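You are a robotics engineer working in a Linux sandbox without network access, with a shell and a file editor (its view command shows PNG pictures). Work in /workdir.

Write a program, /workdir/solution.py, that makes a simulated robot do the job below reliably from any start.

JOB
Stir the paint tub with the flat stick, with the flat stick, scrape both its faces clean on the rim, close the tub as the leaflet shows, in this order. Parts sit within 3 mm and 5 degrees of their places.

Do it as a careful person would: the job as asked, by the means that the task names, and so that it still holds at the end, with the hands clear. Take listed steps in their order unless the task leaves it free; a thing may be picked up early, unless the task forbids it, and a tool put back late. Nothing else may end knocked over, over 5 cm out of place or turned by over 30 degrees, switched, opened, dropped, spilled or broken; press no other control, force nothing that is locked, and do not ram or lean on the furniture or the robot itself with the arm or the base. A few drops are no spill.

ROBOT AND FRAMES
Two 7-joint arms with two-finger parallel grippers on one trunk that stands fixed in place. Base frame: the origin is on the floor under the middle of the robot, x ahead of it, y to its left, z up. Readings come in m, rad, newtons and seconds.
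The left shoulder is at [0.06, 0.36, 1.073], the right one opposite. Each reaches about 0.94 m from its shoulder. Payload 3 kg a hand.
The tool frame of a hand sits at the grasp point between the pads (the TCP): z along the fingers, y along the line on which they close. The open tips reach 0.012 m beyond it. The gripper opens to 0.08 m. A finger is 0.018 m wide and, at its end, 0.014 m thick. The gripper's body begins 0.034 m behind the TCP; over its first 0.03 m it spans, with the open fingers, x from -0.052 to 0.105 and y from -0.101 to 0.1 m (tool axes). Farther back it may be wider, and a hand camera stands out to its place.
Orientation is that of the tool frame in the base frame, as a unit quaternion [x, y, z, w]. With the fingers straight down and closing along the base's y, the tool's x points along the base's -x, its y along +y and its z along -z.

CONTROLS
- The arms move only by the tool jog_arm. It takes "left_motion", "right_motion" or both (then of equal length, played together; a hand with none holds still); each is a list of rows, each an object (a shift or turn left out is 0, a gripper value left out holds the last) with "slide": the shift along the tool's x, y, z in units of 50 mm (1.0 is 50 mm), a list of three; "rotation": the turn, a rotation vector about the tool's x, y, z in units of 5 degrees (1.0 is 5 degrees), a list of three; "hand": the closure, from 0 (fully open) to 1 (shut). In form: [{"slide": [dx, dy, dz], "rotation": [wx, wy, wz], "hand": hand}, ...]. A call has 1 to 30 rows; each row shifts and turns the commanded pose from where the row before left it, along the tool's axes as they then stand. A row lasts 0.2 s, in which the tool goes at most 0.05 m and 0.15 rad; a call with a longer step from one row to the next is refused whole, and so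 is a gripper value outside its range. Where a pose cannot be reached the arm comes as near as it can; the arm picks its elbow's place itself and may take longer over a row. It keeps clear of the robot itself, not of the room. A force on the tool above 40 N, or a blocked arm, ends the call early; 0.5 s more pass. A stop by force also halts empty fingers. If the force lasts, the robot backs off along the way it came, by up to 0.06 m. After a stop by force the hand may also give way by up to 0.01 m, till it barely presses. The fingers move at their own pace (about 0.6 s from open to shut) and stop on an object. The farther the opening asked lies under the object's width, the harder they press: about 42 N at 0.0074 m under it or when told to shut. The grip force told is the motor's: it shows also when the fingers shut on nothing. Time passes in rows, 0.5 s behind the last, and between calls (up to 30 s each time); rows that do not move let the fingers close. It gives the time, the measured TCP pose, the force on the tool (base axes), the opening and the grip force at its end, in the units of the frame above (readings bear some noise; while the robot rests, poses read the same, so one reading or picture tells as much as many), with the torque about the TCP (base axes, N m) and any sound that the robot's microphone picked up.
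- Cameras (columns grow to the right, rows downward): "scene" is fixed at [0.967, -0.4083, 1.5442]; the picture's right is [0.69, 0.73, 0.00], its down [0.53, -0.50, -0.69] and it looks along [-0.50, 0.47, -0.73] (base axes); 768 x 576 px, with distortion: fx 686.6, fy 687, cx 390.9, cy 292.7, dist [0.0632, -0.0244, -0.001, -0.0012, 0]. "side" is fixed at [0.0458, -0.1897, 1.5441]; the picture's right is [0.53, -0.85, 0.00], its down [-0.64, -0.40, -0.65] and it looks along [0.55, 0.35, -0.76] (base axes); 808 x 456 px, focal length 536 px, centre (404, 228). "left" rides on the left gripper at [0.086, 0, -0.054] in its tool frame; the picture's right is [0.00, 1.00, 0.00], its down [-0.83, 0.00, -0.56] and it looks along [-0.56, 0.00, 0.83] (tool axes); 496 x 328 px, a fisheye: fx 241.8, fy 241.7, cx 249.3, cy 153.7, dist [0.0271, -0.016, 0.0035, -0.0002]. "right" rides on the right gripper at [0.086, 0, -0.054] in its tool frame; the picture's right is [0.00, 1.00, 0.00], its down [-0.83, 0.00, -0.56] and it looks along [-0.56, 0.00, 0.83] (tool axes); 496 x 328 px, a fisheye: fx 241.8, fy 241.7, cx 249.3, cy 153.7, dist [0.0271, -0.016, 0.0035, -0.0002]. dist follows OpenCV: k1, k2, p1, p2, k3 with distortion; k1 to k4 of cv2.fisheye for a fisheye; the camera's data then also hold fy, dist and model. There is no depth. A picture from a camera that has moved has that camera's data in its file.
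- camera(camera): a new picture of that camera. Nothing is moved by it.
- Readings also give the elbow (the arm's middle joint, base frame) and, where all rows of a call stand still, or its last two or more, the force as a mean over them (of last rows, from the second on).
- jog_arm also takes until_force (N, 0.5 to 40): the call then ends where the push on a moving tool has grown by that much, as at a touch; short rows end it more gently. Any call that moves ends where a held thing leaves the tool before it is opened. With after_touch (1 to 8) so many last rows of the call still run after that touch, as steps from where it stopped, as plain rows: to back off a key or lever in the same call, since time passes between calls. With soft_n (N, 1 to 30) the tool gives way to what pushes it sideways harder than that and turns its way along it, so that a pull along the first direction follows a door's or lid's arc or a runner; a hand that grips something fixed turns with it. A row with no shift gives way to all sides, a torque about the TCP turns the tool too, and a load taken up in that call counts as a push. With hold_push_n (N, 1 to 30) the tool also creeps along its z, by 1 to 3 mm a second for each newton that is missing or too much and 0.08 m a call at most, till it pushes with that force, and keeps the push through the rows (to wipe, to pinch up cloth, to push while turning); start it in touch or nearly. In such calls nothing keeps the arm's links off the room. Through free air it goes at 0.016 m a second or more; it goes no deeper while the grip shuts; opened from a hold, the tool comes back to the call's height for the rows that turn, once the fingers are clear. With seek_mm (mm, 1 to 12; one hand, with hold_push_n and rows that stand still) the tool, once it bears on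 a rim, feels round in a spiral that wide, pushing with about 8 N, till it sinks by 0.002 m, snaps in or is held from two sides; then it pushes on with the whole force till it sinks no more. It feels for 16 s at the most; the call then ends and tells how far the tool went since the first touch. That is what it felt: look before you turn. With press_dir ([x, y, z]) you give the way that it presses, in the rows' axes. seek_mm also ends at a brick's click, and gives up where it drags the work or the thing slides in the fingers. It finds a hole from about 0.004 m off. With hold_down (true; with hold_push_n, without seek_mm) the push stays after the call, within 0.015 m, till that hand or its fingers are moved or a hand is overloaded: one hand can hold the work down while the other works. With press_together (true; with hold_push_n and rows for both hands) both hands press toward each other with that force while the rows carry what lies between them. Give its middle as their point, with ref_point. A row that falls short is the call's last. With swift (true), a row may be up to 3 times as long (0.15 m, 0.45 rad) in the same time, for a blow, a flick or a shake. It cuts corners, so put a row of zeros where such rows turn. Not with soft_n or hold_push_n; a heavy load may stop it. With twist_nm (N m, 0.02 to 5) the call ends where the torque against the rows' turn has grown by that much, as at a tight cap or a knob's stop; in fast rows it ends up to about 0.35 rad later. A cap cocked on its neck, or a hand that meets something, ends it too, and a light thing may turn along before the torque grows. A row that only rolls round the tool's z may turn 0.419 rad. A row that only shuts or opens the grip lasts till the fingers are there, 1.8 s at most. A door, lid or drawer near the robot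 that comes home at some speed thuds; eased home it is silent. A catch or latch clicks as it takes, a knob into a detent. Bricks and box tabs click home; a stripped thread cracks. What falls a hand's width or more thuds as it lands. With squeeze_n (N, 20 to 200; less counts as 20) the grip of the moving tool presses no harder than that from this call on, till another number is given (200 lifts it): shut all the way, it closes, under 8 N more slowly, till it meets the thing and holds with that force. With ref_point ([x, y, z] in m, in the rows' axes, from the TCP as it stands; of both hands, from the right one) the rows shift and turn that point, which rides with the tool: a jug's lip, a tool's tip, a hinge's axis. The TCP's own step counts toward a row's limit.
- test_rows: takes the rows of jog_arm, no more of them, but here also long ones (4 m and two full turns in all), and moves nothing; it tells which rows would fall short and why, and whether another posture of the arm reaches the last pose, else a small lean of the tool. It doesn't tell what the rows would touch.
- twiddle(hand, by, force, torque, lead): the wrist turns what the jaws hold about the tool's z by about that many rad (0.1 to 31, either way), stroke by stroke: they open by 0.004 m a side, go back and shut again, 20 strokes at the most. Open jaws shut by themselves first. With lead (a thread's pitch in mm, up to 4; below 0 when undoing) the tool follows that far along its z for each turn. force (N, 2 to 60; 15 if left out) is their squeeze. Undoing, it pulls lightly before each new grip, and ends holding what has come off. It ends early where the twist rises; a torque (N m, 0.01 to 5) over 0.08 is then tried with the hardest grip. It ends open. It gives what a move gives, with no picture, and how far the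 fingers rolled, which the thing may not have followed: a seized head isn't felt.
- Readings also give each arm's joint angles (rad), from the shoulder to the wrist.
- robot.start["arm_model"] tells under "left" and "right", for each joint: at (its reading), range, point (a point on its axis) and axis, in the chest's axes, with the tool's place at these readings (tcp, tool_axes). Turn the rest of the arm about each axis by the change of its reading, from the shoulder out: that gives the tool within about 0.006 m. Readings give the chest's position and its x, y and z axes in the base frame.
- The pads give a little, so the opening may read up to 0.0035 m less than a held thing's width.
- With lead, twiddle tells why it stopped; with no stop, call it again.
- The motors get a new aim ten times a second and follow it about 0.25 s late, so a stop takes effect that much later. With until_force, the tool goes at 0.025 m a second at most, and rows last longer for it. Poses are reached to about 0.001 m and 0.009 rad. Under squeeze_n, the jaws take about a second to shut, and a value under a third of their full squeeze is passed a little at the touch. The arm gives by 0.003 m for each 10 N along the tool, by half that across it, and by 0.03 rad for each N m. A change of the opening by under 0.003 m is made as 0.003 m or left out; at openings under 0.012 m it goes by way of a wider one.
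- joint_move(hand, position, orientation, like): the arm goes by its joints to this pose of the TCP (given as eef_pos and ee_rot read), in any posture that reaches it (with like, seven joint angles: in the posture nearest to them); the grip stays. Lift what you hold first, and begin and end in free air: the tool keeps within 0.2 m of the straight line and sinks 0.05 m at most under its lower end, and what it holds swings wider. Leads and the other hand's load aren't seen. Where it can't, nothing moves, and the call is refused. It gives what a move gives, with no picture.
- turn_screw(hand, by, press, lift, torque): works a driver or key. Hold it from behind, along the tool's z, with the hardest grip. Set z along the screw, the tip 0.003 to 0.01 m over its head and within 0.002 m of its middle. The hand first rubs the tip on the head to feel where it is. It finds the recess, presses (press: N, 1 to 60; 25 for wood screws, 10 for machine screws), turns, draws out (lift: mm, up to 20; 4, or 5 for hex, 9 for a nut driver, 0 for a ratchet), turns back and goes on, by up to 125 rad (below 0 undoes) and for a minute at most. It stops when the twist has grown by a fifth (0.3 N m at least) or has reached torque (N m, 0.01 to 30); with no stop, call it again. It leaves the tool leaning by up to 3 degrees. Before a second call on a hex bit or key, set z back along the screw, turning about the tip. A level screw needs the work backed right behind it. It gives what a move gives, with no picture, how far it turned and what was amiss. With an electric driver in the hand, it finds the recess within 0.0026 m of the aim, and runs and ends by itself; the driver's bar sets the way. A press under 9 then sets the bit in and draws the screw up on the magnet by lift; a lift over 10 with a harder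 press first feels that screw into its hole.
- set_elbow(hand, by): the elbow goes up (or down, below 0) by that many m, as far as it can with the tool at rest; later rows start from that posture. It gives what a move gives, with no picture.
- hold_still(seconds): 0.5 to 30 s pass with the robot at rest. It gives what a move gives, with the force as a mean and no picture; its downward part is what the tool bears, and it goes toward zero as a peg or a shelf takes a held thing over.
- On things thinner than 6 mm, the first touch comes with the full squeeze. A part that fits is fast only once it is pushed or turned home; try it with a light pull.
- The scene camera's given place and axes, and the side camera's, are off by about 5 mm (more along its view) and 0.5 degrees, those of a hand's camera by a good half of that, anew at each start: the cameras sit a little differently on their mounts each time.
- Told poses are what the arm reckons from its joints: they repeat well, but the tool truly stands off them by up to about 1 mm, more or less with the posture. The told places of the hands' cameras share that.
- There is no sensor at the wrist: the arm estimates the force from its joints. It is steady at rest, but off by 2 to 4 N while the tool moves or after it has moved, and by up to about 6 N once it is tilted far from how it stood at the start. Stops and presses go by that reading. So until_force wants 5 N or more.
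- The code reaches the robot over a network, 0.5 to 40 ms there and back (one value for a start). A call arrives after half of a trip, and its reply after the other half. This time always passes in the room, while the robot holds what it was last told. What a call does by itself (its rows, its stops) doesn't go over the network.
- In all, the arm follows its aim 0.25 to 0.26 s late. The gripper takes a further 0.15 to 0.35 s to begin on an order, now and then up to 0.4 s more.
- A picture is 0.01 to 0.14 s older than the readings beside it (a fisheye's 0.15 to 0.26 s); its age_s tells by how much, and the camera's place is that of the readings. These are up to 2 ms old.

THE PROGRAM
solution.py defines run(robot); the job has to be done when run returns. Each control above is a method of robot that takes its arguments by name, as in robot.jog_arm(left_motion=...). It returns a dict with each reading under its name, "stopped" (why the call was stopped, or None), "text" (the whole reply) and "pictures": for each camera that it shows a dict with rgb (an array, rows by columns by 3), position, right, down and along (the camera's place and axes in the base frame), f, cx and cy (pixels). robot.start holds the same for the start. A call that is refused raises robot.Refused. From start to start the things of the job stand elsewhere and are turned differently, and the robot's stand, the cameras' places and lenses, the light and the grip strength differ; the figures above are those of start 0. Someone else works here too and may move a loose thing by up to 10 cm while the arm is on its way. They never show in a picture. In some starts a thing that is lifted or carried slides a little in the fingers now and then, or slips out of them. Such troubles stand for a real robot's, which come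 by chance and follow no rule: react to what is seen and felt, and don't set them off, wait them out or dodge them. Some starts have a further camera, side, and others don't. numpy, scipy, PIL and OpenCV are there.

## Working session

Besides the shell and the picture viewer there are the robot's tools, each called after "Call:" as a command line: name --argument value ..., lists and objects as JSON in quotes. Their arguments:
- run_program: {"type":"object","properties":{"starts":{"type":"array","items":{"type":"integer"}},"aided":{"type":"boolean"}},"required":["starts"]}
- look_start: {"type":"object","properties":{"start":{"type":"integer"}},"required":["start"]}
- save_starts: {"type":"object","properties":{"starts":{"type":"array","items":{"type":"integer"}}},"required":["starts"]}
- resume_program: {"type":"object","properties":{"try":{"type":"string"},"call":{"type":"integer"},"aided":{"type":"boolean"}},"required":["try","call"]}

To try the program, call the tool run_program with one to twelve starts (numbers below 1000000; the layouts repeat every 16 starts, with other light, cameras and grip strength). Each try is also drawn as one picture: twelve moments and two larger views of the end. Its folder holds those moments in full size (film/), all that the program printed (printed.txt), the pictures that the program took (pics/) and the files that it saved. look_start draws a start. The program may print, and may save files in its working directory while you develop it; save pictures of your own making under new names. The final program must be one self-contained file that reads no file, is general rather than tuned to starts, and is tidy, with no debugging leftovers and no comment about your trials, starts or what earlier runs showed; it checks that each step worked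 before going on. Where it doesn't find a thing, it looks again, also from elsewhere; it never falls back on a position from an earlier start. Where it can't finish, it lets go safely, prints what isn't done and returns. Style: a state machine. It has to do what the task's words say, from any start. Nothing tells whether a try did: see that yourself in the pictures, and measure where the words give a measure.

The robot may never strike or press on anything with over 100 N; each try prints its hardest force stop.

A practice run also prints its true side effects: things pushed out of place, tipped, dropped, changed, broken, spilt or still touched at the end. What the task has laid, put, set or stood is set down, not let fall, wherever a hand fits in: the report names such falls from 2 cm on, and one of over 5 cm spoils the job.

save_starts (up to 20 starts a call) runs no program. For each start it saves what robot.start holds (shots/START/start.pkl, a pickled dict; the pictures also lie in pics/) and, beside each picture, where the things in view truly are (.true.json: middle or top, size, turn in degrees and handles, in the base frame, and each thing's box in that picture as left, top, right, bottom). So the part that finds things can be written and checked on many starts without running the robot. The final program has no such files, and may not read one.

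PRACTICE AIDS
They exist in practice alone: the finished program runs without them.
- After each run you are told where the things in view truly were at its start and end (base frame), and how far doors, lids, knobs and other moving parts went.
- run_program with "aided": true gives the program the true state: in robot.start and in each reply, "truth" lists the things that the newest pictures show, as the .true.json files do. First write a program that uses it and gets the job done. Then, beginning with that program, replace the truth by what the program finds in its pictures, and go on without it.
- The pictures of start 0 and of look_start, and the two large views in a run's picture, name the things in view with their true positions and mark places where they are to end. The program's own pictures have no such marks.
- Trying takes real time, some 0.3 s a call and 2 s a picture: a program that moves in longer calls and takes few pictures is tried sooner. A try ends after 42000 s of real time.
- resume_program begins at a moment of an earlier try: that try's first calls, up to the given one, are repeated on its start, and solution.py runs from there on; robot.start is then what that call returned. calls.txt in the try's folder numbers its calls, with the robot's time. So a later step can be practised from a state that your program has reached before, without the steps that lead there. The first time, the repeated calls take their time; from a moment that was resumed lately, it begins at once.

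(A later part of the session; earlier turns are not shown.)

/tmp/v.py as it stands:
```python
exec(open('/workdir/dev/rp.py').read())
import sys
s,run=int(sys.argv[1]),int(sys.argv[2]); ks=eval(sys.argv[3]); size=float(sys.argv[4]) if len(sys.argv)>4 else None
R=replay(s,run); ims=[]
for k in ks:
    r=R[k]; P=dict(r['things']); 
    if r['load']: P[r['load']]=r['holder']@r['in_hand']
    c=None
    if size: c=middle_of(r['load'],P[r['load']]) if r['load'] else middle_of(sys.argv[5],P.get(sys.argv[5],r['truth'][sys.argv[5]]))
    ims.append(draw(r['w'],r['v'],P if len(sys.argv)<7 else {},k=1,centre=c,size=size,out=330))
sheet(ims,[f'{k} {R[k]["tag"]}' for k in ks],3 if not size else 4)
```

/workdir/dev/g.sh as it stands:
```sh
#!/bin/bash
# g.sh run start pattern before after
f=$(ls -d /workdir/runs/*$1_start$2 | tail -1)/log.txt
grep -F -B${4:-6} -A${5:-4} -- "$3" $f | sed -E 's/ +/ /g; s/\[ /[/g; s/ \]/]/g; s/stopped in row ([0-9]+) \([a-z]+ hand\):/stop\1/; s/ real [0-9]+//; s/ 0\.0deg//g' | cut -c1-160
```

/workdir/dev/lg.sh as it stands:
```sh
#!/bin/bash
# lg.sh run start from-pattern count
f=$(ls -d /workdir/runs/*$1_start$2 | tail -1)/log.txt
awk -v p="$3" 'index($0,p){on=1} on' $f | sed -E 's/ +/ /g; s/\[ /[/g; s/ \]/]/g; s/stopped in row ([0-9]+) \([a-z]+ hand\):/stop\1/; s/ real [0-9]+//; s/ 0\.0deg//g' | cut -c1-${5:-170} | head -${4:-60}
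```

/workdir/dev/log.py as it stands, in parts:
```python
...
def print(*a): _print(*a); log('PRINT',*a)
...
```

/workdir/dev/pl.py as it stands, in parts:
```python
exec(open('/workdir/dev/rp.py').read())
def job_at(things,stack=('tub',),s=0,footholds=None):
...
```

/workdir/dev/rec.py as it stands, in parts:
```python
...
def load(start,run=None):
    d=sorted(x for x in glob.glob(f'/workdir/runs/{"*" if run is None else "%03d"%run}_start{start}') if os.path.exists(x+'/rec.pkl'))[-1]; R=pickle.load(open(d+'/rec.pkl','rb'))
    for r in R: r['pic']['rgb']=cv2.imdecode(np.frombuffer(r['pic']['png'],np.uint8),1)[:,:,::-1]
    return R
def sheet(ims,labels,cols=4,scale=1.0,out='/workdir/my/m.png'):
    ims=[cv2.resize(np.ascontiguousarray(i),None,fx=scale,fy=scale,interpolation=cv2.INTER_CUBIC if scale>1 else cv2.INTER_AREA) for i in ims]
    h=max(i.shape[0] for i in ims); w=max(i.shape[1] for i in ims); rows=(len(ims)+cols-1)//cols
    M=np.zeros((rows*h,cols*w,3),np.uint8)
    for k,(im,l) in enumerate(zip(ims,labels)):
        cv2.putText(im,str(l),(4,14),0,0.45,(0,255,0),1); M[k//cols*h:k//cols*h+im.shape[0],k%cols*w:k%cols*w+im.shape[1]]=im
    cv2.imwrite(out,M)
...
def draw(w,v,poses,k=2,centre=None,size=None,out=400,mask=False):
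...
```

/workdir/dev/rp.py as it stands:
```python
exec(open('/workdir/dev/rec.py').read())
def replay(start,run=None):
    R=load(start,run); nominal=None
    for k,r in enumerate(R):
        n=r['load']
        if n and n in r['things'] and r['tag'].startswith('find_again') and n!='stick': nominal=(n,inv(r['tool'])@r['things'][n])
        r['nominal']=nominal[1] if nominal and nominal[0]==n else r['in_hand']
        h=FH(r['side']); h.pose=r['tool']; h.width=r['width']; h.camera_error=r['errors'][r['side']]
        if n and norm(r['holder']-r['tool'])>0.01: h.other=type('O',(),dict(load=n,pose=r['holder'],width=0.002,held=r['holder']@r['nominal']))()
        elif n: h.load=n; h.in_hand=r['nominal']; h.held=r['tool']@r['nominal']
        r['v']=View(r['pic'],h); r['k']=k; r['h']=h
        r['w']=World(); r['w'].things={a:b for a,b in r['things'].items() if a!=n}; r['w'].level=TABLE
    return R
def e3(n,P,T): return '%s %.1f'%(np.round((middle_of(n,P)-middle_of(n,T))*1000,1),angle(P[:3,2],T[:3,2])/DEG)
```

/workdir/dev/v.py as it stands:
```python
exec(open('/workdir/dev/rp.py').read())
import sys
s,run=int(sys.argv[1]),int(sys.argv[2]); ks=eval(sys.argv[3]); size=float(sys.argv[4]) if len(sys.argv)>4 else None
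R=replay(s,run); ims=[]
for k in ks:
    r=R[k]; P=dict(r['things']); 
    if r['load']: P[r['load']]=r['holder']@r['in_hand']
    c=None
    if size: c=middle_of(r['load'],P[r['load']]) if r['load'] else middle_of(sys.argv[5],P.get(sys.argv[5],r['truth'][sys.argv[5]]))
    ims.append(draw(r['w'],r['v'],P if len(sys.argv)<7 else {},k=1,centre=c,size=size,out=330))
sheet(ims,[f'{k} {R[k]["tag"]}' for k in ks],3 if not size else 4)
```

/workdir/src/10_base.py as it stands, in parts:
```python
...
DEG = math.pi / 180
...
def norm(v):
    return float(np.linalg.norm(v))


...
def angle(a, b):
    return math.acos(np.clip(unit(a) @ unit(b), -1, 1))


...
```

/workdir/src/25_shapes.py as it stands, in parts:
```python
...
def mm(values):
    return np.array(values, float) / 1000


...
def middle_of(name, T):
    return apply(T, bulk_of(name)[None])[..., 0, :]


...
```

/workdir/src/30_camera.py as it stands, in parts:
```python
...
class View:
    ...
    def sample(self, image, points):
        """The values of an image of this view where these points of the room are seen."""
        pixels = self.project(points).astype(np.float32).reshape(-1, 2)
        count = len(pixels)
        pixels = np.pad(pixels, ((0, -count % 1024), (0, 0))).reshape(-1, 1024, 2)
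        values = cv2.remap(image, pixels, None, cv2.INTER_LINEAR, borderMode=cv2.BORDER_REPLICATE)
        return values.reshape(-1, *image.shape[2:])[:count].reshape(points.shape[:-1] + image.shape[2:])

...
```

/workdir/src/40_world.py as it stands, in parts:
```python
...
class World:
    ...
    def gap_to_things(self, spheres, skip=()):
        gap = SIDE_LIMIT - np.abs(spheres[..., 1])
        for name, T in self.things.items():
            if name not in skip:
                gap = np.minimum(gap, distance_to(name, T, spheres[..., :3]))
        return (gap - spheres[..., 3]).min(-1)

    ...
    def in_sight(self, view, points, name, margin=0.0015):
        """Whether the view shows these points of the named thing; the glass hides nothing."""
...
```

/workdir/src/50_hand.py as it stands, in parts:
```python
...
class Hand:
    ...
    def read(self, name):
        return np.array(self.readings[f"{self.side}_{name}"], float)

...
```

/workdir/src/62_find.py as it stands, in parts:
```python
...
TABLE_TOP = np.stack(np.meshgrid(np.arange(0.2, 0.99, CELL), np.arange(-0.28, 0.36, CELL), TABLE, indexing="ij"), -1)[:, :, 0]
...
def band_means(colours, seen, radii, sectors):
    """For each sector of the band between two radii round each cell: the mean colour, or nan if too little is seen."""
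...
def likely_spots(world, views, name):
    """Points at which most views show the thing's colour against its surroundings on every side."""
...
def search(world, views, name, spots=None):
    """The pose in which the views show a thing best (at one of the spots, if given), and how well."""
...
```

Call:
run_program --starts '[32,33,34,36,38,44]' --aided true

```text
start 32: the program ran to its end; ended at 170 s after 111 calls; force stops 0; side effects: none; picture: runs/032_start32/film.png
truly, at the start (base frame, m): flat stick middle [0.682, 0.089, 0.849], turned -80.0 degrees; paint tub middle [0.56, 0.018, 0.786], turned 0.0 degrees; purple ring middle [0.409, 0.037, 0.746], turned 7.0 degrees; sieve middle [0.513, 0.142, 0.755], turned -89.0 degrees; tub lid middle [0.416, -0.095, 0.76], turned 171.0 degrees; spout middle [0.774, -0.023, 0.76], turned -125.0 degrees; spout cap middle [0.708, -0.084, 0.748], turned 80.0 degrees; leaflet middle [0.516, 0.347, 0.873], turned -9.0 degrees; yellow ring middle [0.375, 0.133, 0.746], turned 0.0 degrees
truly, at the end (base frame, m): flat stick middle [0.682, 0.089, 0.849], turned -80.0 degrees; paint tub middle [0.56, 0.018, 0.786], turned 0.0 degrees; purple ring middle [0.409, 0.037, 0.746], turned 7.0 degrees; sieve middle [0.475, 0.189, 0.753], turned 113.0 degrees; tub lid middle [0.416, -0.095, 0.76], turned 171.0 degrees; spout middle [0.774, -0.023, 0.76], turned -125.0 degrees; spout cap middle [0.708, -0.084, 0.748], turned 80.0 degrees; yellow ring middle [0.375, 0.133, 0.746], turned 0.0 degrees; green ring middle [0.335, 0.053, 0.746], turned 0.0 degrees; drip glass middle [0.685, 0.072, 0.79], turned 10.0 degrees; leaflet middle [0.516, 0.347, 0.873], turned -9.0 degrees
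SIEVE 0 [0.513 0.142 0.74 ] tilt 0.0
SIEVE 1 [0.498  0.1577 0.7501] tilt 79.0
Traceback (most recent call last):
  File "solution.py", line 2018, in run
    try: _run(robot)
         ~~~~^^^^^^^
  File "solution.py", line 1935, in run
    Job(robot).run()
    ~~~~~~~~~~~~~~^^
  File "solution.py", line 2038, in _cal
    self.grasp('sieve',t,0.03); self.hand.glide(shifted(self.hand.pose,0.065*Z),step=0.015)
    ~~~~~~~~~~^^^^^^^^^^^^^^^^
  File "solution.py", line 1976, in _g
    _grasp(self,name,take,width); log('   width',self.hand.width,'grip',self.hand.read('grasp_force'))
    ~~~~~~^^^^^^^^^^^^^^^^^^^^^^
  File "solution.py", line 1806, in grasp
    raise Trouble(f"the {hand.side} hand did not get the {name}")
<run_path>.Trouble: the left hand did not get the sieve

start 33: the program ran to its end; ended at 327 s after 214 calls; force stops 0; side effects: none; picture: runs/032_start33/film.png
truly, at the start (base frame, m): flat stick middle [0.61, 0.157, 0.849], turned -89.0 degrees; paint tub middle [0.51, 0.018, 0.786], turned 0.0 degrees; purple ring middle [0.426, 0.146, 0.746], turned 44.0 degrees; sieve middle [0.66, -0.087, 0.755], turned -91.0 degrees; tub lid middle [0.349, -0.099, 0.76], turned -83.0 degrees; spout middle [0.807, -0.066, 0.76], turned 177.0 degrees; spout cap middle [0.773, 0.062, 0.748], turned 60.0 degrees; leaflet middle [0.451, 0.318, 0.873], turned 5.0 degrees; drip glass middle [0.61, 0.14, 0.79], turned 1.0 degrees
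truly, at the end (base frame, m): 
SIEVE 0 [ 0.66  -0.087  0.74 ] tilt 0.0
SIEVE 1 [ 0.703 -0.046  0.77 ] tilt 180.0
SIEVE 2 [ 0.703 -0.046  0.77 ] tilt 180.0
SIEVE 3 [ 0.703 -0.046  0.77 ] tilt 180.0

start 34: the program ran to its end; ended at 229 s after 140 calls; force stops 0; side effects: none; picture: runs/032_start34/film.png
truly, at the start (base frame, m): flat stick middle [0.797, 0.105, 0.849], turned -73.0 degrees; paint tub middle [0.66, 0.068, 0.786], turned 0.0 degrees; purple ring middle [0.779, -0.059, 0.746], turned 153.0 degrees; sieve middle [0.667, -0.057, 0.755], turned -94.0 degrees; tub lid middle [0.466, -0.066, 0.76], turned 112.0 degrees; spout middle [0.511, 0.087, 0.76], turned 61.0 degrees; spout cap middle [0.545, 0.163, 0.748], turned -99.0 degrees; leaflet middle [0.674, 0.381, 0.873], turned 12.0 degrees; yellow ring middle [0.475, 0.183, 0.746], turned 0.0 degrees
truly, at the end (base frame, m): flat stick middle [0.797, 0.105, 0.849], turned -73.0 degrees; paint tub middle [0.66, 0.068, 0.786], turned 0.0 degrees; purple ring middle [0.779, -0.059, 0.746], turned 153.0 degrees; sieve middle [0.54, -0.045, 0.753], turned -46.0 degrees; tub lid middle [0.466, -0.066, 0.76], turned 112.0 degrees; spout middle [0.511, 0.087, 0.76], turned 61.0 degrees; spout cap middle [0.545, 0.163, 0.748], turned -99.0 degrees; drip glass middle [0.802, 0.089, 0.79], turned 17.0 degrees; green ring middle [0.435, 0.103, 0.746], turned 0.0 degrees; yellow ring middle [0.475, 0.183, 0.746], turned 0.0 degrees
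SIEVE 0 [ 0.667 -0.057  0.74 ] tilt 0.0
SIEVE 1 [ 0.663 -0.058  0.74 ] tilt 0.0
SIEVE 2 [ 0.6451 -0.0582  0.7501] tilt 79.0
Traceback (most recent call last):
  File "solution.py", line 2018, in run
    try: _run(robot)
         ~~~~^^^^^^^
  File "solution.py", line 1935, in run
    Job(robot).run()
    ~~~~~~~~~~~~~~^^
  File "solution.py", line 2038, in _cal
    self.grasp('sieve',t,0.03); self.hand.glide(shifted(self.hand.pose,0.065*Z),step=0.015)
    ~~~~~~~~~~^^^^^^^^^^^^^^^^
  File "solution.py", line 1976, in _g
    _grasp(self,name,take,width); log('   width',self.hand.width,'grip',self.hand.read('grasp_force'))
    ~~~~~~^^^^^^^^^^^^^^^^^^^^^^
  File "solution.py", line 1806, in grasp
    raise Trouble(f"the {hand.side} hand did not get the {name}")
<run_path>.Trouble: the right hand did not get the sieve

start 36: the program ran to its end; ended at 153 s after 93 calls; force stops 0; side effects: none; picture: runs/032_start36/film.png
truly, at the start (base frame, m): flat stick middle [0.793, 0.121, 0.849], turned -89.0 degrees; paint tub middle [0.61, 0.118, 0.786], turned 0.0 degrees; purple ring middle [0.549, 0.231, 0.746], turned 130.0 degrees; sieve middle [0.615, 0.002, 0.755], turned -155.0 degrees; tub lid middle [0.415, -0.008, 0.76], turned -122.0 degrees; spout middle [0.81, 0.01, 0.76], turned -135.0 degrees; spout cap middle [0.575, -0.062, 0.748], turned -178.0 degrees; leaflet middle [0.591, 0.434, 0.873], turned 1.0 degrees; yellow ring middle [0.425, 0.233, 0.746], turned 0.0 degrees; green ring middle [0.385, 0.153, 0.746], turned 0.0 degrees; drip glass middle [0.793, 0.104, 0.79], turned 1.0 degrees
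truly, at the end (base frame, m): 
SIEVE 0 [0.615 0.002 0.74 ] tilt 0.0
SIEVE 1 [0.615 0.002 0.74 ] tilt 0.0
Traceback (most recent call last):
  File "solution.py", line 2018, in run
    try: _run(robot)
         ~~~~^^^^^^^
  File "solution.py", line 1935, in run
    Job(robot).run()
    ~~~~~~~~~~~~~~^^
  File "solution.py", line 2038, in _cal
    self.grasp('sieve',t,0.03); self.hand.glide(shifted(self.hand.pose,0.065*Z),step=0.015)
    ~~~~~~~~~~^^^^^^^^^^^^^^^^
  File "solution.py", line 1976, in _g
    _grasp(self,name,take,width); log('   width',self.hand.width,'grip',self.hand.read('grasp_force'))
    ~~~~~~^^^^^^^^^^^^^^^^^^^^^^
  File "solution.py", line 1806, in grasp
    raise Trouble(f"the {hand.side} hand did not get the {name}")
<run_path>.Trouble: the right hand did not get the sieve

start 38: the program ran to its end; ended at 244 s after 167 calls; force stops 0; side effects: none; picture: runs/032_start38/film.png
truly, at the start (base frame, m): flat stick middle [0.785, 0.066, 0.849], turned -84.0 degrees; paint tub middle [0.61, 0.018, 0.786], turned 0.0 degrees; purple ring middle [0.473, 0.012, 0.746], turned -171.0 degrees; sieve middle [0.549, 0.163, 0.755], turned -96.0 degrees; tub lid middle [0.563, -0.122, 0.76], turned -63.0 degrees; spout middle [0.778, -0.113, 0.76], turned 31.0 degrees; spout cap middle [0.775, 0.164, 0.748], turned 142.0 degrees; leaflet middle [0.564, 0.309, 0.873], turned 2.0 degrees; green ring middle [0.385, 0.053, 0.746], turned 0.0 degrees; yellow ring middle [0.425, 0.133, 0.746], turned 0.0 degrees
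truly, at the end (base frame, m): 
SIEVE 0 [0.549 0.163 0.74 ] tilt 0.0
SIEVE 1 [0.5663 0.1755 0.7501] tilt 79.0
SIEVE 2 [0.477 0.186 0.77 ] tilt 180.0
Traceback (most recent call last):
  File "solution.py", line 2018, in run
    try: _run(robot)
         ~~~~^^^^^^^
  File "solution.py", line 1935, in run
    Job(robot).run()
    ~~~~~~~~~~~~~~^^
  File "solution.py", line 2038, in _cal
    self.grasp('sieve',t,0.03); self.hand.glide(shifted(self.hand.pose,0.065*Z),step=0.015)
    ~~~~~~~~~~^^^^^^^^^^^^^^^^
  File "solution.py", line 1976, in _g
    _grasp(self,name,take,width); log('   width',self.hand.width,'grip',self.hand.read('grasp_force'))
    ~~~~~~^^^^^^^^^^^^^^^^^^^^^^
  File "solution.py", line 1806, in grasp
    raise Trouble(f"the {hand.side} hand did not get the {name}")
<run_path>.Trouble: the right hand did not get the sieve

start 44: the program ran to its end; ended at 211 s after 140 calls; force stops 0; side effects: none; picture: runs/032_start44/film.png
truly, at the start (base frame, m): flat stick middle [0.531, 0.155, 0.849], turned -89.0 degrees; paint tub middle [0.51, 0.018, 0.786], turned 0.0 degrees; purple ring middle [0.402, 0.149, 0.746], turned 20.0 degrees; sieve middle [0.405, 0.037, 0.755], turned -106.0 degrees; tub lid middle [0.305, -0.044, 0.76], turned -1.0 degrees; spout middle [0.78, 0.045, 0.76], turned -32.0 degrees; spout cap middle [0.69, 0.062, 0.748], turned -165.0 degrees; leaflet middle [0.496, 0.338, 0.873], turned 6.0 degrees; drip glass middle [0.531, 0.138, 0.79], turned 1.0 degrees
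truly, at the end (base frame, m): flat stick middle [0.531, 0.155, 0.849], turned -89.0 degrees; paint tub middle [0.51, 0.018, 0.786], turned 0.0 degrees; purple ring middle [0.401, 0.151, 0.746], turned 20.0 degrees; sieve middle [0.439, 0.154, 0.753], turned 162.0 degrees; tub lid middle [0.305, -0.044, 0.76], turned -1.0 degrees; spout middle [0.78, 0.045, 0.76], turned -32.0 degrees; spout cap middle [0.69, 0.062, 0.748], turned -165.0 degrees; drip glass middle [0.531, 0.138, 0.79], turned 1.0 degrees; yellow ring middle [0.325, 0.133, 0.746], turned 0.0 degrees; leaflet middle [0.496, 0.338, 0.873], turned 6.0 degrees; green ring middle [0.285, 0.053, 0.746], turned 0.0 degrees
SIEVE 0 [0.405 0.037 0.74 ] tilt 0.0
SIEVE 1 [0.405 0.036 0.74 ] tilt 0.0
SIEVE 2 [0.4545 0.1563 0.7501] tilt 79.0
Traceback (most recent call last):
  File "solution.py", line 2018, in run
    try: _run(robot)
         ~~~~^^^^^^^
  File "solution.py", line 1935, in run
    Job(robot).run()
    ~~~~~~~~~~~~~~^^
  File "solution.py", line 2038, in _cal
    self.grasp('sieve',t,0.03); self.hand.glide(shifted(self.hand.pose,0.065*Z),step=0.015)
    ~~~~~~~~~~^^^^^^^^^^^^^^^^
  File "solution.py", line 1976, in _g
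    _grasp(self,name,take,width); log('   width',self.hand.width,'grip',self.hand.read('grasp_force'))
    ~~~~~~^^^^^^^^^^^^^^^^^^^^^^
  File "solution.py", line 1806, in grasp
    raise Trouble(f"the {hand.side} hand did not get the {name}")
<run_path>.Trouble: the right hand did not get the sieve
```

```bash
cd /workdir && for s in 32 34 36 38 44 33; do echo == $s; dev/lg.sh 032 $s "PRINT SIEVE 0" 60 | grep -v -E '^( File|    |  ~|Trace| try| Job| self| _grasp| raise| ~|$)' | tail -12; done
```

```text
== 32
PRINT SIEVE 0 [0.513 0.142 0.74] tilt 0.0
 take left cost 0.00 lean 0 skew 0 roll 0 
 settle #14 sieve 0.55 moved [0.2 -0.1 0.] err [0.2 -0.1 0.]
 settle #15 sieve 0.64 moved [0.2 -0.3 0.] err [0.4 -0.4 0.]
 width 0.0279 grip 37.2
PRINT SIEVE 1 [0.498 0.1577 0.7501] tilt 79.0
 take left cost 1.93 lean -70 skew 0 roll 0 
 settle #24 sieve 0.15 moved [0.5 -1.6 0.] err [0.5 -1.6 0.]
 settle #25 sieve 0.21 moved [-0.1 0.2 0.] 2.5deg err [-0.1 0.2 0.] 2.5deg
PRINT Traceback (most recent call last):
<run_path>.Trouble: the left hand did not get the sieve
== 34
 width 0.0285 grip 42.8
PRINT SIEVE 1 [0.663 -0.058 0.74] tilt 0.0
 take left cost 0.03 lean 10 skew 0 roll 0 
 settle #18 sieve 0.46 moved [-0.7 -1.4 0.] err [-0.7 -1.4 0.]
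 settle #19 sieve 0.48 moved [-0. -0. 0.] err [-0.8 -1.4 0.]
 width 0.0279 grip 43.4
PRINT SIEVE 2 [0.6451 -0.0582 0.7501] tilt 79.0
 take right cost 0.46 lean -40 skew 0 roll 0 
 settle #28 sieve 0.00 moved [-0.5 -1.1 0.] 1.3deg err [-0.5 -1.1 0.] 1.3deg
 settle #29 sieve 0.01 moved [-1.4 0.2 0.] 0.6deg err [-1.4 0.2 0.] 0.6deg
PRINT Traceback (most recent call last):
<run_path>.Trouble: the right hand did not get the sieve
== 36
PRINT SIEVE 0 [0.615 0.002 0.74] tilt 0.0
 take right cost 0.04 lean -10 skew 0 roll 0 
 settle #14 sieve 0.52 moved [0.2 0.5 0.] err [0.2 0.5 0.]
 settle #15 sieve 0.53 moved [-0.3 0.5 0.] err [-0.1 1.1 0.]
 width 0.0284 grip 35.3
PRINT SIEVE 1 [0.615 0.002 0.74] tilt 0.0
 take right cost 0.06 lean -10 skew 0 roll 0 
 settle #18 sieve -0.01 moved [-0. 2.4 0.] err [-0. 2.4 0.]
 settle #19 sieve 0.06 moved [-0.2 0.9 0.] err [-0.2 0.9 0.]
PRINT Traceback (most recent call last):
<run_path>.Trouble: the right hand did not get the sieve
== 38
 width 0.0283 grip 27.7
PRINT SIEVE 1 [0.5663 0.1755 0.7501] tilt 79.0
 take left cost 1.71 lean -60 skew 0 roll 0 
 settle #24 sieve 0.09 moved [0.7 0.8 0.] 2.0deg err [0.7 0.8 0.] 2.0deg
 settle #25 sieve 0.25 moved [-0.3 1.8 0.] 0.5deg err [-0.3 1.8 0.] 0.5deg
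 width 0.0294 grip 26.9
PRINT SIEVE 2 [0.477 0.186 0.77] tilt 180.0
 take right cost 0.52 lean 160 skew 0 roll 0 
 settle #34 sieve -0.04 moved [1.8 1.9 0.] err [1.8 1.9 0.]
 settle #35 sieve -0.09 moved [-1.4 1.2 0.] err [-1.4 1.2 0.]
PRINT Traceback (most recent call last):
<run_path>.Trouble: the right hand did not get the sieve
== 44
 width 0.0279 grip 41.1
PRINT SIEVE 1 [0.405 0.036 0.74] tilt 0.0
 take left cost 0.15 lean -20 skew 0 roll 0 
 settle #18 sieve 0.61 moved [1. -0.2 0.] err [1. -0.2 0.]
 settle #19 sieve 0.66 moved [0.1 -0.1 0.] err [1.1 -0.4 0.]
 width 0.0279 grip 41.1
PRINT SIEVE 2 [0.4545 0.1563 0.7501] tilt 79.0
 take right cost 4.56 lean -62 skew 13 roll 16 
 settle #28 sieve 0.05 moved [-1.1 1.9 0.] 2.4deg err [-1.1 1.9 0.] 2.4deg
 settle #29 sieve 0.08 moved [-0.5 -0.2 0.] 3.3deg err [-0.5 -0.2 0.] 3.3deg
PRINT Traceback (most recent call last):
<run_path>.Trouble: the right hand did not get the sieve
== 33
 width 0.0289 grip 27.5
PRINT SIEVE 1 [0.703 -0.046 0.77] tilt 180.0
 take left cost 0.00 lean -180 skew 0 roll 0 
 settle #24 sieve 0.41 moved [-0.3 -0.2 0.] err [-0.3 -0.2 0.]
 settle #25 sieve 0.46 moved [-0.1 -0.1 0.] err [-0.4 -0.3 0.]
 width 0.0278 grip 27.7
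PRINT SIEVE 2 [0.703 -0.046 0.77] tilt 180.0
 take left cost 0.00 lean -180 skew 0 roll 0 
 settle #34 sieve 0.40 moved [-0.1 -0.9 0.] err [-0.1 -0.9 0.]
 settle #35 sieve 0.47 moved [0.2 -0.2 0.] err [0.1 -1.1 0.]
 width 0.0281 grip 27.6
PRINT SIEVE 3 [0.703 -0.046 0.77] tilt 180.0
```

```bash
cd /workdir && cat > /tmp/t2.py <<'E'
exec(open('/workdir/dev/rp.py').read())
ims=[];lab=[]
for s,ks in ((32,[16,17,24,25]),(34,[20,21,28,29]),(36,[16,17,18,19]),(38,[16,25,26,35]),(44,[20,21,28,29])):
    R=replay(s,32)
    for k in ks:
        r=R[k]; T=r['truth']['sieve']
        ims.append(draw(r['w'],r['v'],{'sieve':T},centre=middle_of('sieve',T),size=0.05,out=260)); lab.append(f"{s} {k} t{r['time']:.0f}")
sheet(ims,lab,4)
E
python /tmp/t2.py
```

```text
(no output)
```

View /workdir/my/m.png

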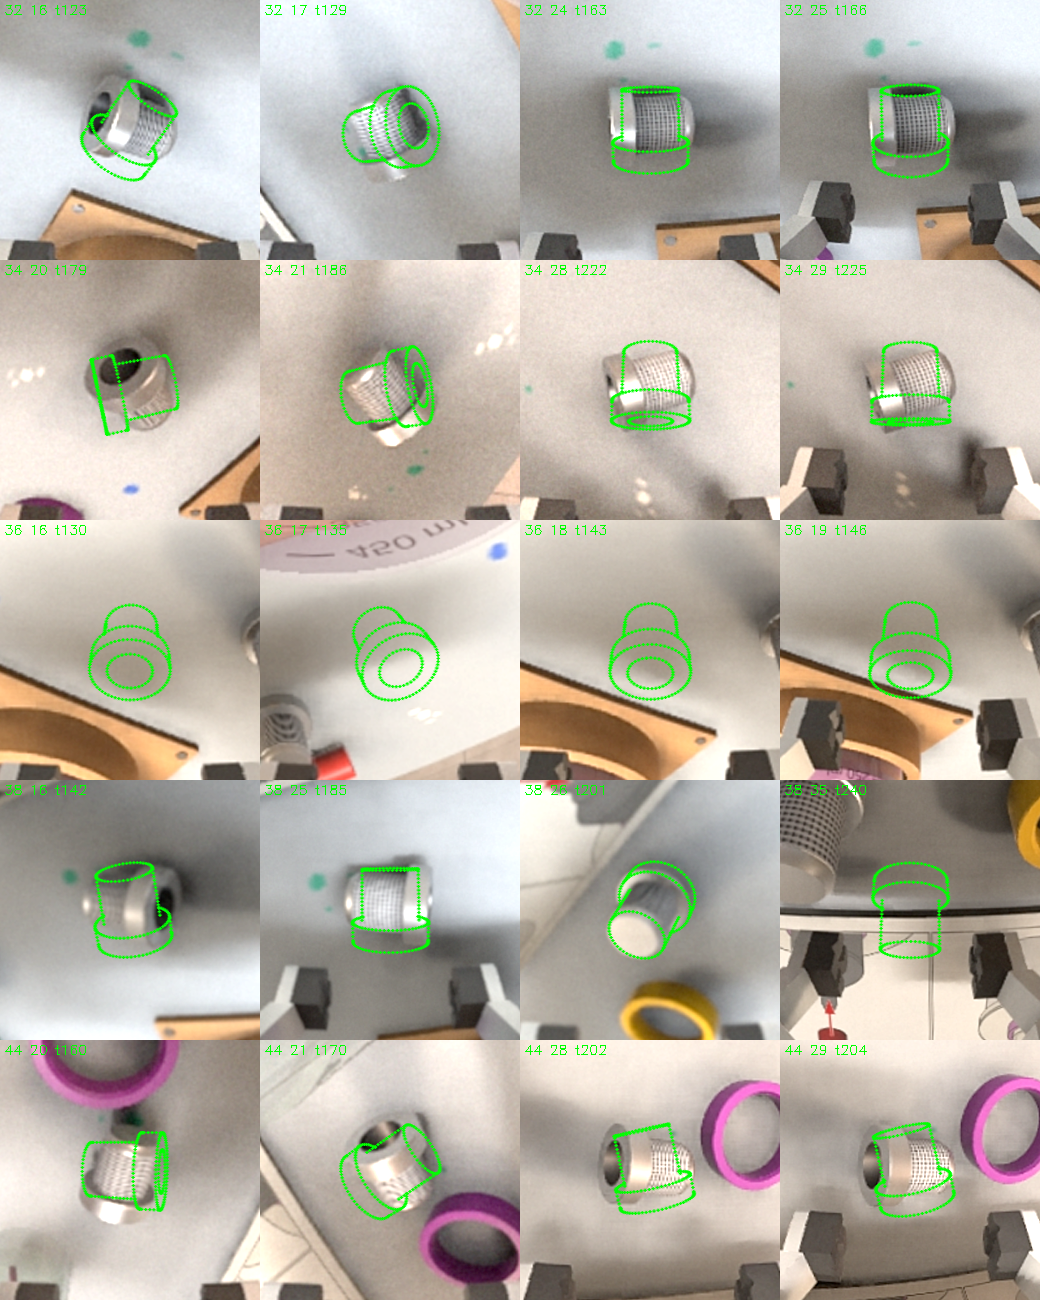

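```bash
cd /workdir && python dev/v.py 38 32 "[26,27,28,31,34,35]"; dev/g.sh 032 38 "SIEVE 2" 0 5; tail -22 runs/032_start38/calls.txt | cut -c1-220
```

```text
PRINT SIEVE 2 [0.477 0.186 0.77] tilt 180.0
 take right cost 0.52 lean 160 skew 0 roll 0 
 settle #34 sieve -0.04 moved [1.8 1.9 0.] err [1.8 1.9 0.]
 settle #35 sieve -0.09 moved [-1.4 1.2 0.] err [-1.4 1.2 0.]
PRINT Traceback (most recent call last):
 File "solution.py", line 2018, in run
146 219.9 s joint_move
147 221.5 s joint_move
148 223.3 s joint_move
149 224.3 s hold_still
150 224.4 s camera
151 226.2 s joint_move
152 227.2 s hold_still
153 227.2 s camera
154 228.8 s joint_move
155 229.8 s hold_still
156 229.9 s camera
157 232.9 s jog_arm
158 234.4 s joint_move
159 235.8 s joint_move
160 236.9 s hold_still
161 236.9 s camera
162 238.5 s jog_arm
163 239.5 s hold_still
164 239.6 s camera
165 241.1 s jog_arm
166 243.0 s jog_arm
167 244.3 s jog_arm
```

View /workdir/my/m.png

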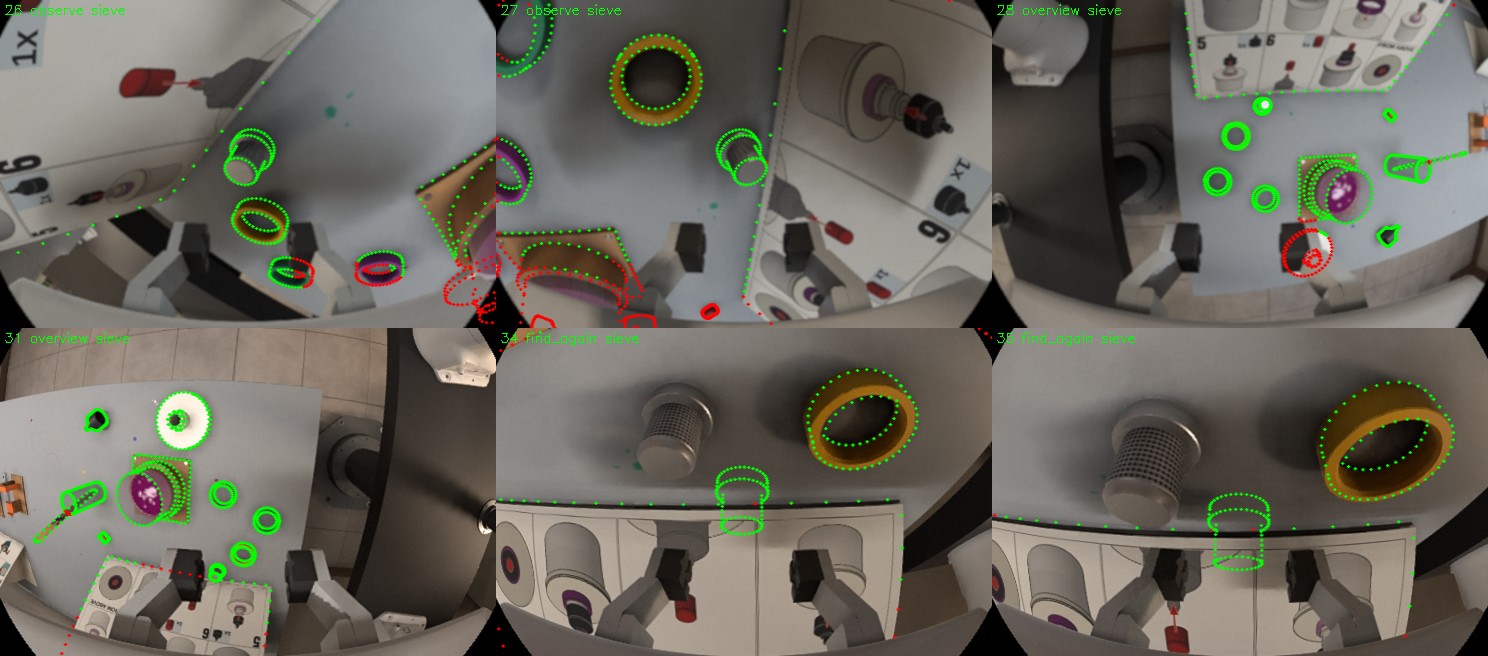

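```bash
cd /workdir && cat > /tmp/t3.py <<'E'
exec(open('/workdir/dev/rp.py').read())
ims=[];lab=[]
CASES=((32,16),(34,20),(38,16),(38,26),(44,20),(33,16))
for s,k in CASES:
    R=replay(s,32); r=R[k+2]; T=R[k+1]['truth']['sieve']; w=r['w']; w.things.pop('sieve')
    c=middle_of('sieve',T)
    vs=[x['v'] for x in R[k+2:k+8]]
    sp=likely_spots(w,vs,'sieve'); t0=time.time()
    P,sc=search(w,vs,'sieve'); t1=time.time()-t0
    P2,sc2=search(w,vs,'sieve',[c]); P3,sc3=search(w,[R[k]['v'],R[k+1]['v']],'sieve',[c])
    print(s,k,'tilt',round(angle(T[:3,2],Z)/DEG),'spots',np.round(np.linalg.norm((sp-c)[:,:2],axis=1)*1000),'search %.2f'%sc,e3('sieve',P,T) if P is not None else '','%.0fs'%t1,'| at spot %.2f'%sc2,e3('sieve',P2,P3),'| close %.2f'%sc3,e3('sieve',P3,T),round(angle(P3[:3,2],Z)/DEG))
    for j in range(k,k+8):
        ims.append(draw(w,R[j]['v'],{'sieve':P3} if j<k+2 else {},centre=c,size=0.04,out=180)); lab.append(f"{s} {j}")
sheet(ims,lab,8)
E
python /tmp/t3.py
```

```text
32 16 tilt 79 spots [317. 306. 300.] search 0.52 [ 274.9 -146.    -1. ] 101.0 4s | at spot 0.24 [ 0.4 -0.8 -1.2] 101.0 | close 0.49 [-2.9  2.7  0.2] 88.1 79
34 20 tilt 79 spots [219. 214.] search 0.24 [-157.   146.7    3.9] 79.0 3s | at spot 0.24 [-0.6 -0.7  0. ] 1.0 | close 0.55 [-2.6 -0.3  0.2] 70.3 79
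38 16 tilt 79 spots [347. 346. 324.] search 0.49 [ 199.6 -270.    -1. ] 101.0 4s | at spot 0.27 [-1.5 -4.6 -1.2] 101.0 | close 0.41 [3.  2.1 0.2] 87.4 79
38 26 tilt 180 spots [427. 421. 401.] search 0.52 [ 285.4 -297.5   -0.2] 0.0 4s | at spot 0.41 [ 1.3 -0.7  0. ] 0.0 | close 0.43 [-1.2  0.4 -0.2] 0.0 180
44 20 tilt 79 spots [369. 324. 330.] search 0.53 [ 314.3 -123.8   -1. ] 101.0 4s | at spot 0.25 [-0.1  0.5  0. ] 1.0 | close 0.47 [ 4.  -2.5  0.2] 109.5 79
33 16 tilt 180 spots [ 99.  94. 607. 473.] search 0.46 [105.7 -21.6  -0.2] 0.0 4s | at spot 0.40 [-0.4 -0.7  0. ] 0.0 | close 0.48 [ 0.3  0.  -0.2] 0.0 180
```

View /workdir/my/m.png

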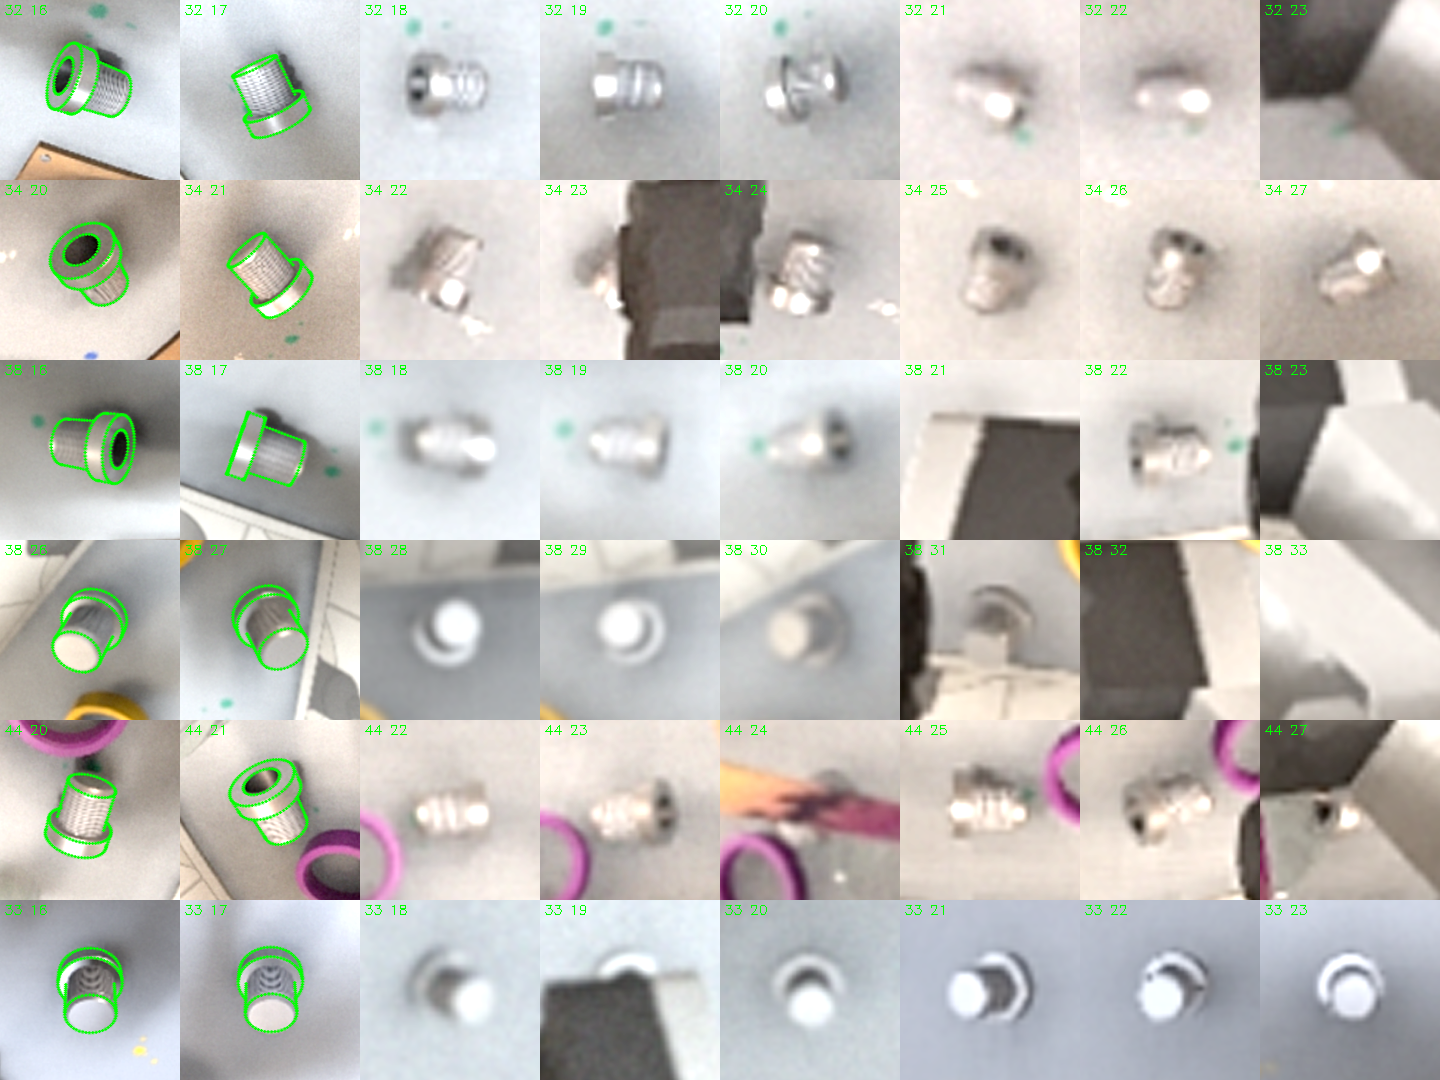

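```bash
cd /workdir && cat > /tmp/mkset.py <<'E'
exec(open('/workdir/dev/rp.py').read())
S=[]
for s,k in ((32,16),(34,20),(38,16),(38,26),(44,20),(33,16),(33,26)):
    S.append((32,s,list(range(k+2,k+8)),k+2,k+1))
for run,ss in ((27,range(65,73)),(28,range(73,81))):
    for s in ss:
        R=load(s,run); k=next(i for i,r in enumerate(R) if r['tag'].startswith('inspect_stick'))
        S.append((run,s,list(range(6)),k,5))
pickle.dump(S,open('/workdir/dev/sieve_sets.pkl','wb'))
E
python /tmp/mkset.py; cat > /tmp/t4.py <<'E'
exec(open('/workdir/dev/rp.py').read())
S=pickle.load(open('/workdir/dev/sieve_sets.pkl','rb'))
def busy(view):
    g=view.colour[...,0]; fine=np.abs(g-cv2.GaussianBlur(g,(0,0),2.5))
    tint=np.linalg.norm(view.colour[...,1:]-cv2.GaussianBlur(view.colour[...,1:],(0,0),2.5),axis=-1)
    return np.minimum(fine,0.1)[...,None]*np.ones(3,np.float32)
def bmap(w,views):
    points,L=TABLE_TOP+0.015*Z,[]
    for v in views:
        seen=w.in_sight(v,points,'sieve',0.006).astype(np.float32); c=v.sample(busy(v),points)
        con=(band_means(c,seen,mm((0,15)),1)-band_means(c,seen,mm((26,34)),4))[...,0]
        L.append(np.sort(np.clip(con/0.04,0,1),0)[:2].mean(0))
    m=ndimage.gaussian_filter(np.nansum(L,0)/(np.isfinite(L).sum(0)+1),0.7)
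    m[w.gap_to_things(np.pad(TABLE_TOP,((0,0),(0,0),(0,1)))[:,:,None],skip=('sieve',))<0.008]=0
    return m,points
ims=[];lab=[]
for run,s,ks,kw,kt in S:
    R=replay(s,run); w=R[kw]['w']; w.things.pop('sieve',None); c=middle_of('sieve',R[kt]['truth']['sieve'])
    for k in ks: R[k]['h'].camera_error=R[kw]['errors'][R[k]['side']]
    m,p=bmap(w,[R[k]['v'] for k in ks])
    pk=(m==ndimage.maximum_filter(m,9))&(m>0.1); o=np.argsort(-m[pk])[:4]
    print(run,s,[(round(float(m[pk][i]),2),int(norm((p[pk][i]-c)[:2])*1000)) for i in o])
    im=cv2.applyColorMap((m.T[::-1]*255).clip(0,255).astype(np.uint8),cv2.COLORMAP_VIRIDIS); ims.append(im); lab.append(f'{run} {s}')
sheet(ims,lab,5)
E
python /tmp/t4.py
```

```text
32 32 [(0.83, 3), (0.5, 226), (0.47, 239), (0.46, 269)]
32 34 [(0.81, 8), (0.61, 493), (0.53, 378), (0.52, 249)]
32 38 [(0.78, 5), (0.63, 347), (0.53, 249), (0.53, 267)]
32 38 [(0.62, 11), (0.62, 421), (0.55, 167), (0.51, 171)]
32 44 [(0.79, 6), (0.62, 146), (0.62, 256), (0.59, 118)]
32 33 [(0.83, 1), (0.57, 100), (0.54, 301), (0.49, 321)]
32 33 [(0.83, 1), (0.57, 100), (0.47, 301), (0.47, 492)]
27 65 [(0.83, 1), (0.65, 251), (0.51, 152), (0.47, 337)]
27 66 [(0.83, 2), (0.54, 491), (0.48, 140), (0.46, 329)]
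27 67 [(0.82, 7), (0.58, 425), (0.52, 311), (0.43, 335)]
27 68 [(0.86, 2), (0.66, 335), (0.65, 333), (0.64, 377)]
27 69 [(0.85, 1), (0.45, 80), (0.42, 77), (0.41, 248)]
27 70 [(0.81, 4), (0.57, 253), (0.56, 71), (0.55, 238)]
27 71 [(0.81, 6), (0.68, 103), (0.67, 120), (0.66, 82)]
27 72 [(0.84, 2), (0.53, 390), (0.53, 457), (0.52, 491)]
28 73 [(0.81, 7), (0.58, 282), (0.44, 285), (0.43, 642)]
28 74 [(0.81, 2), (0.63, 472), (0.62, 514), (0.6, 446)]
28 75 [(0.78, 3), (0.62, 259), (0.61, 160), (0.59, 303)]
28 76 [(0.84, 7), (0.56, 351), (0.54, 264), (0.5, 358)]
28 77 [(0.82, 2), (0.63, 178), (0.61, 124), (0.56, 350)]
28 78 [(0.85, 5), (0.57, 286), (0.54, 229), (0.53, 78)]
28 79 [(0.83, 3), (0.59, 207), (0.58, 343), (0.58, 304)]
28 80 [(0.83, 1), (0.5, 255), (0.49, 291), (0.48, 289)]
```

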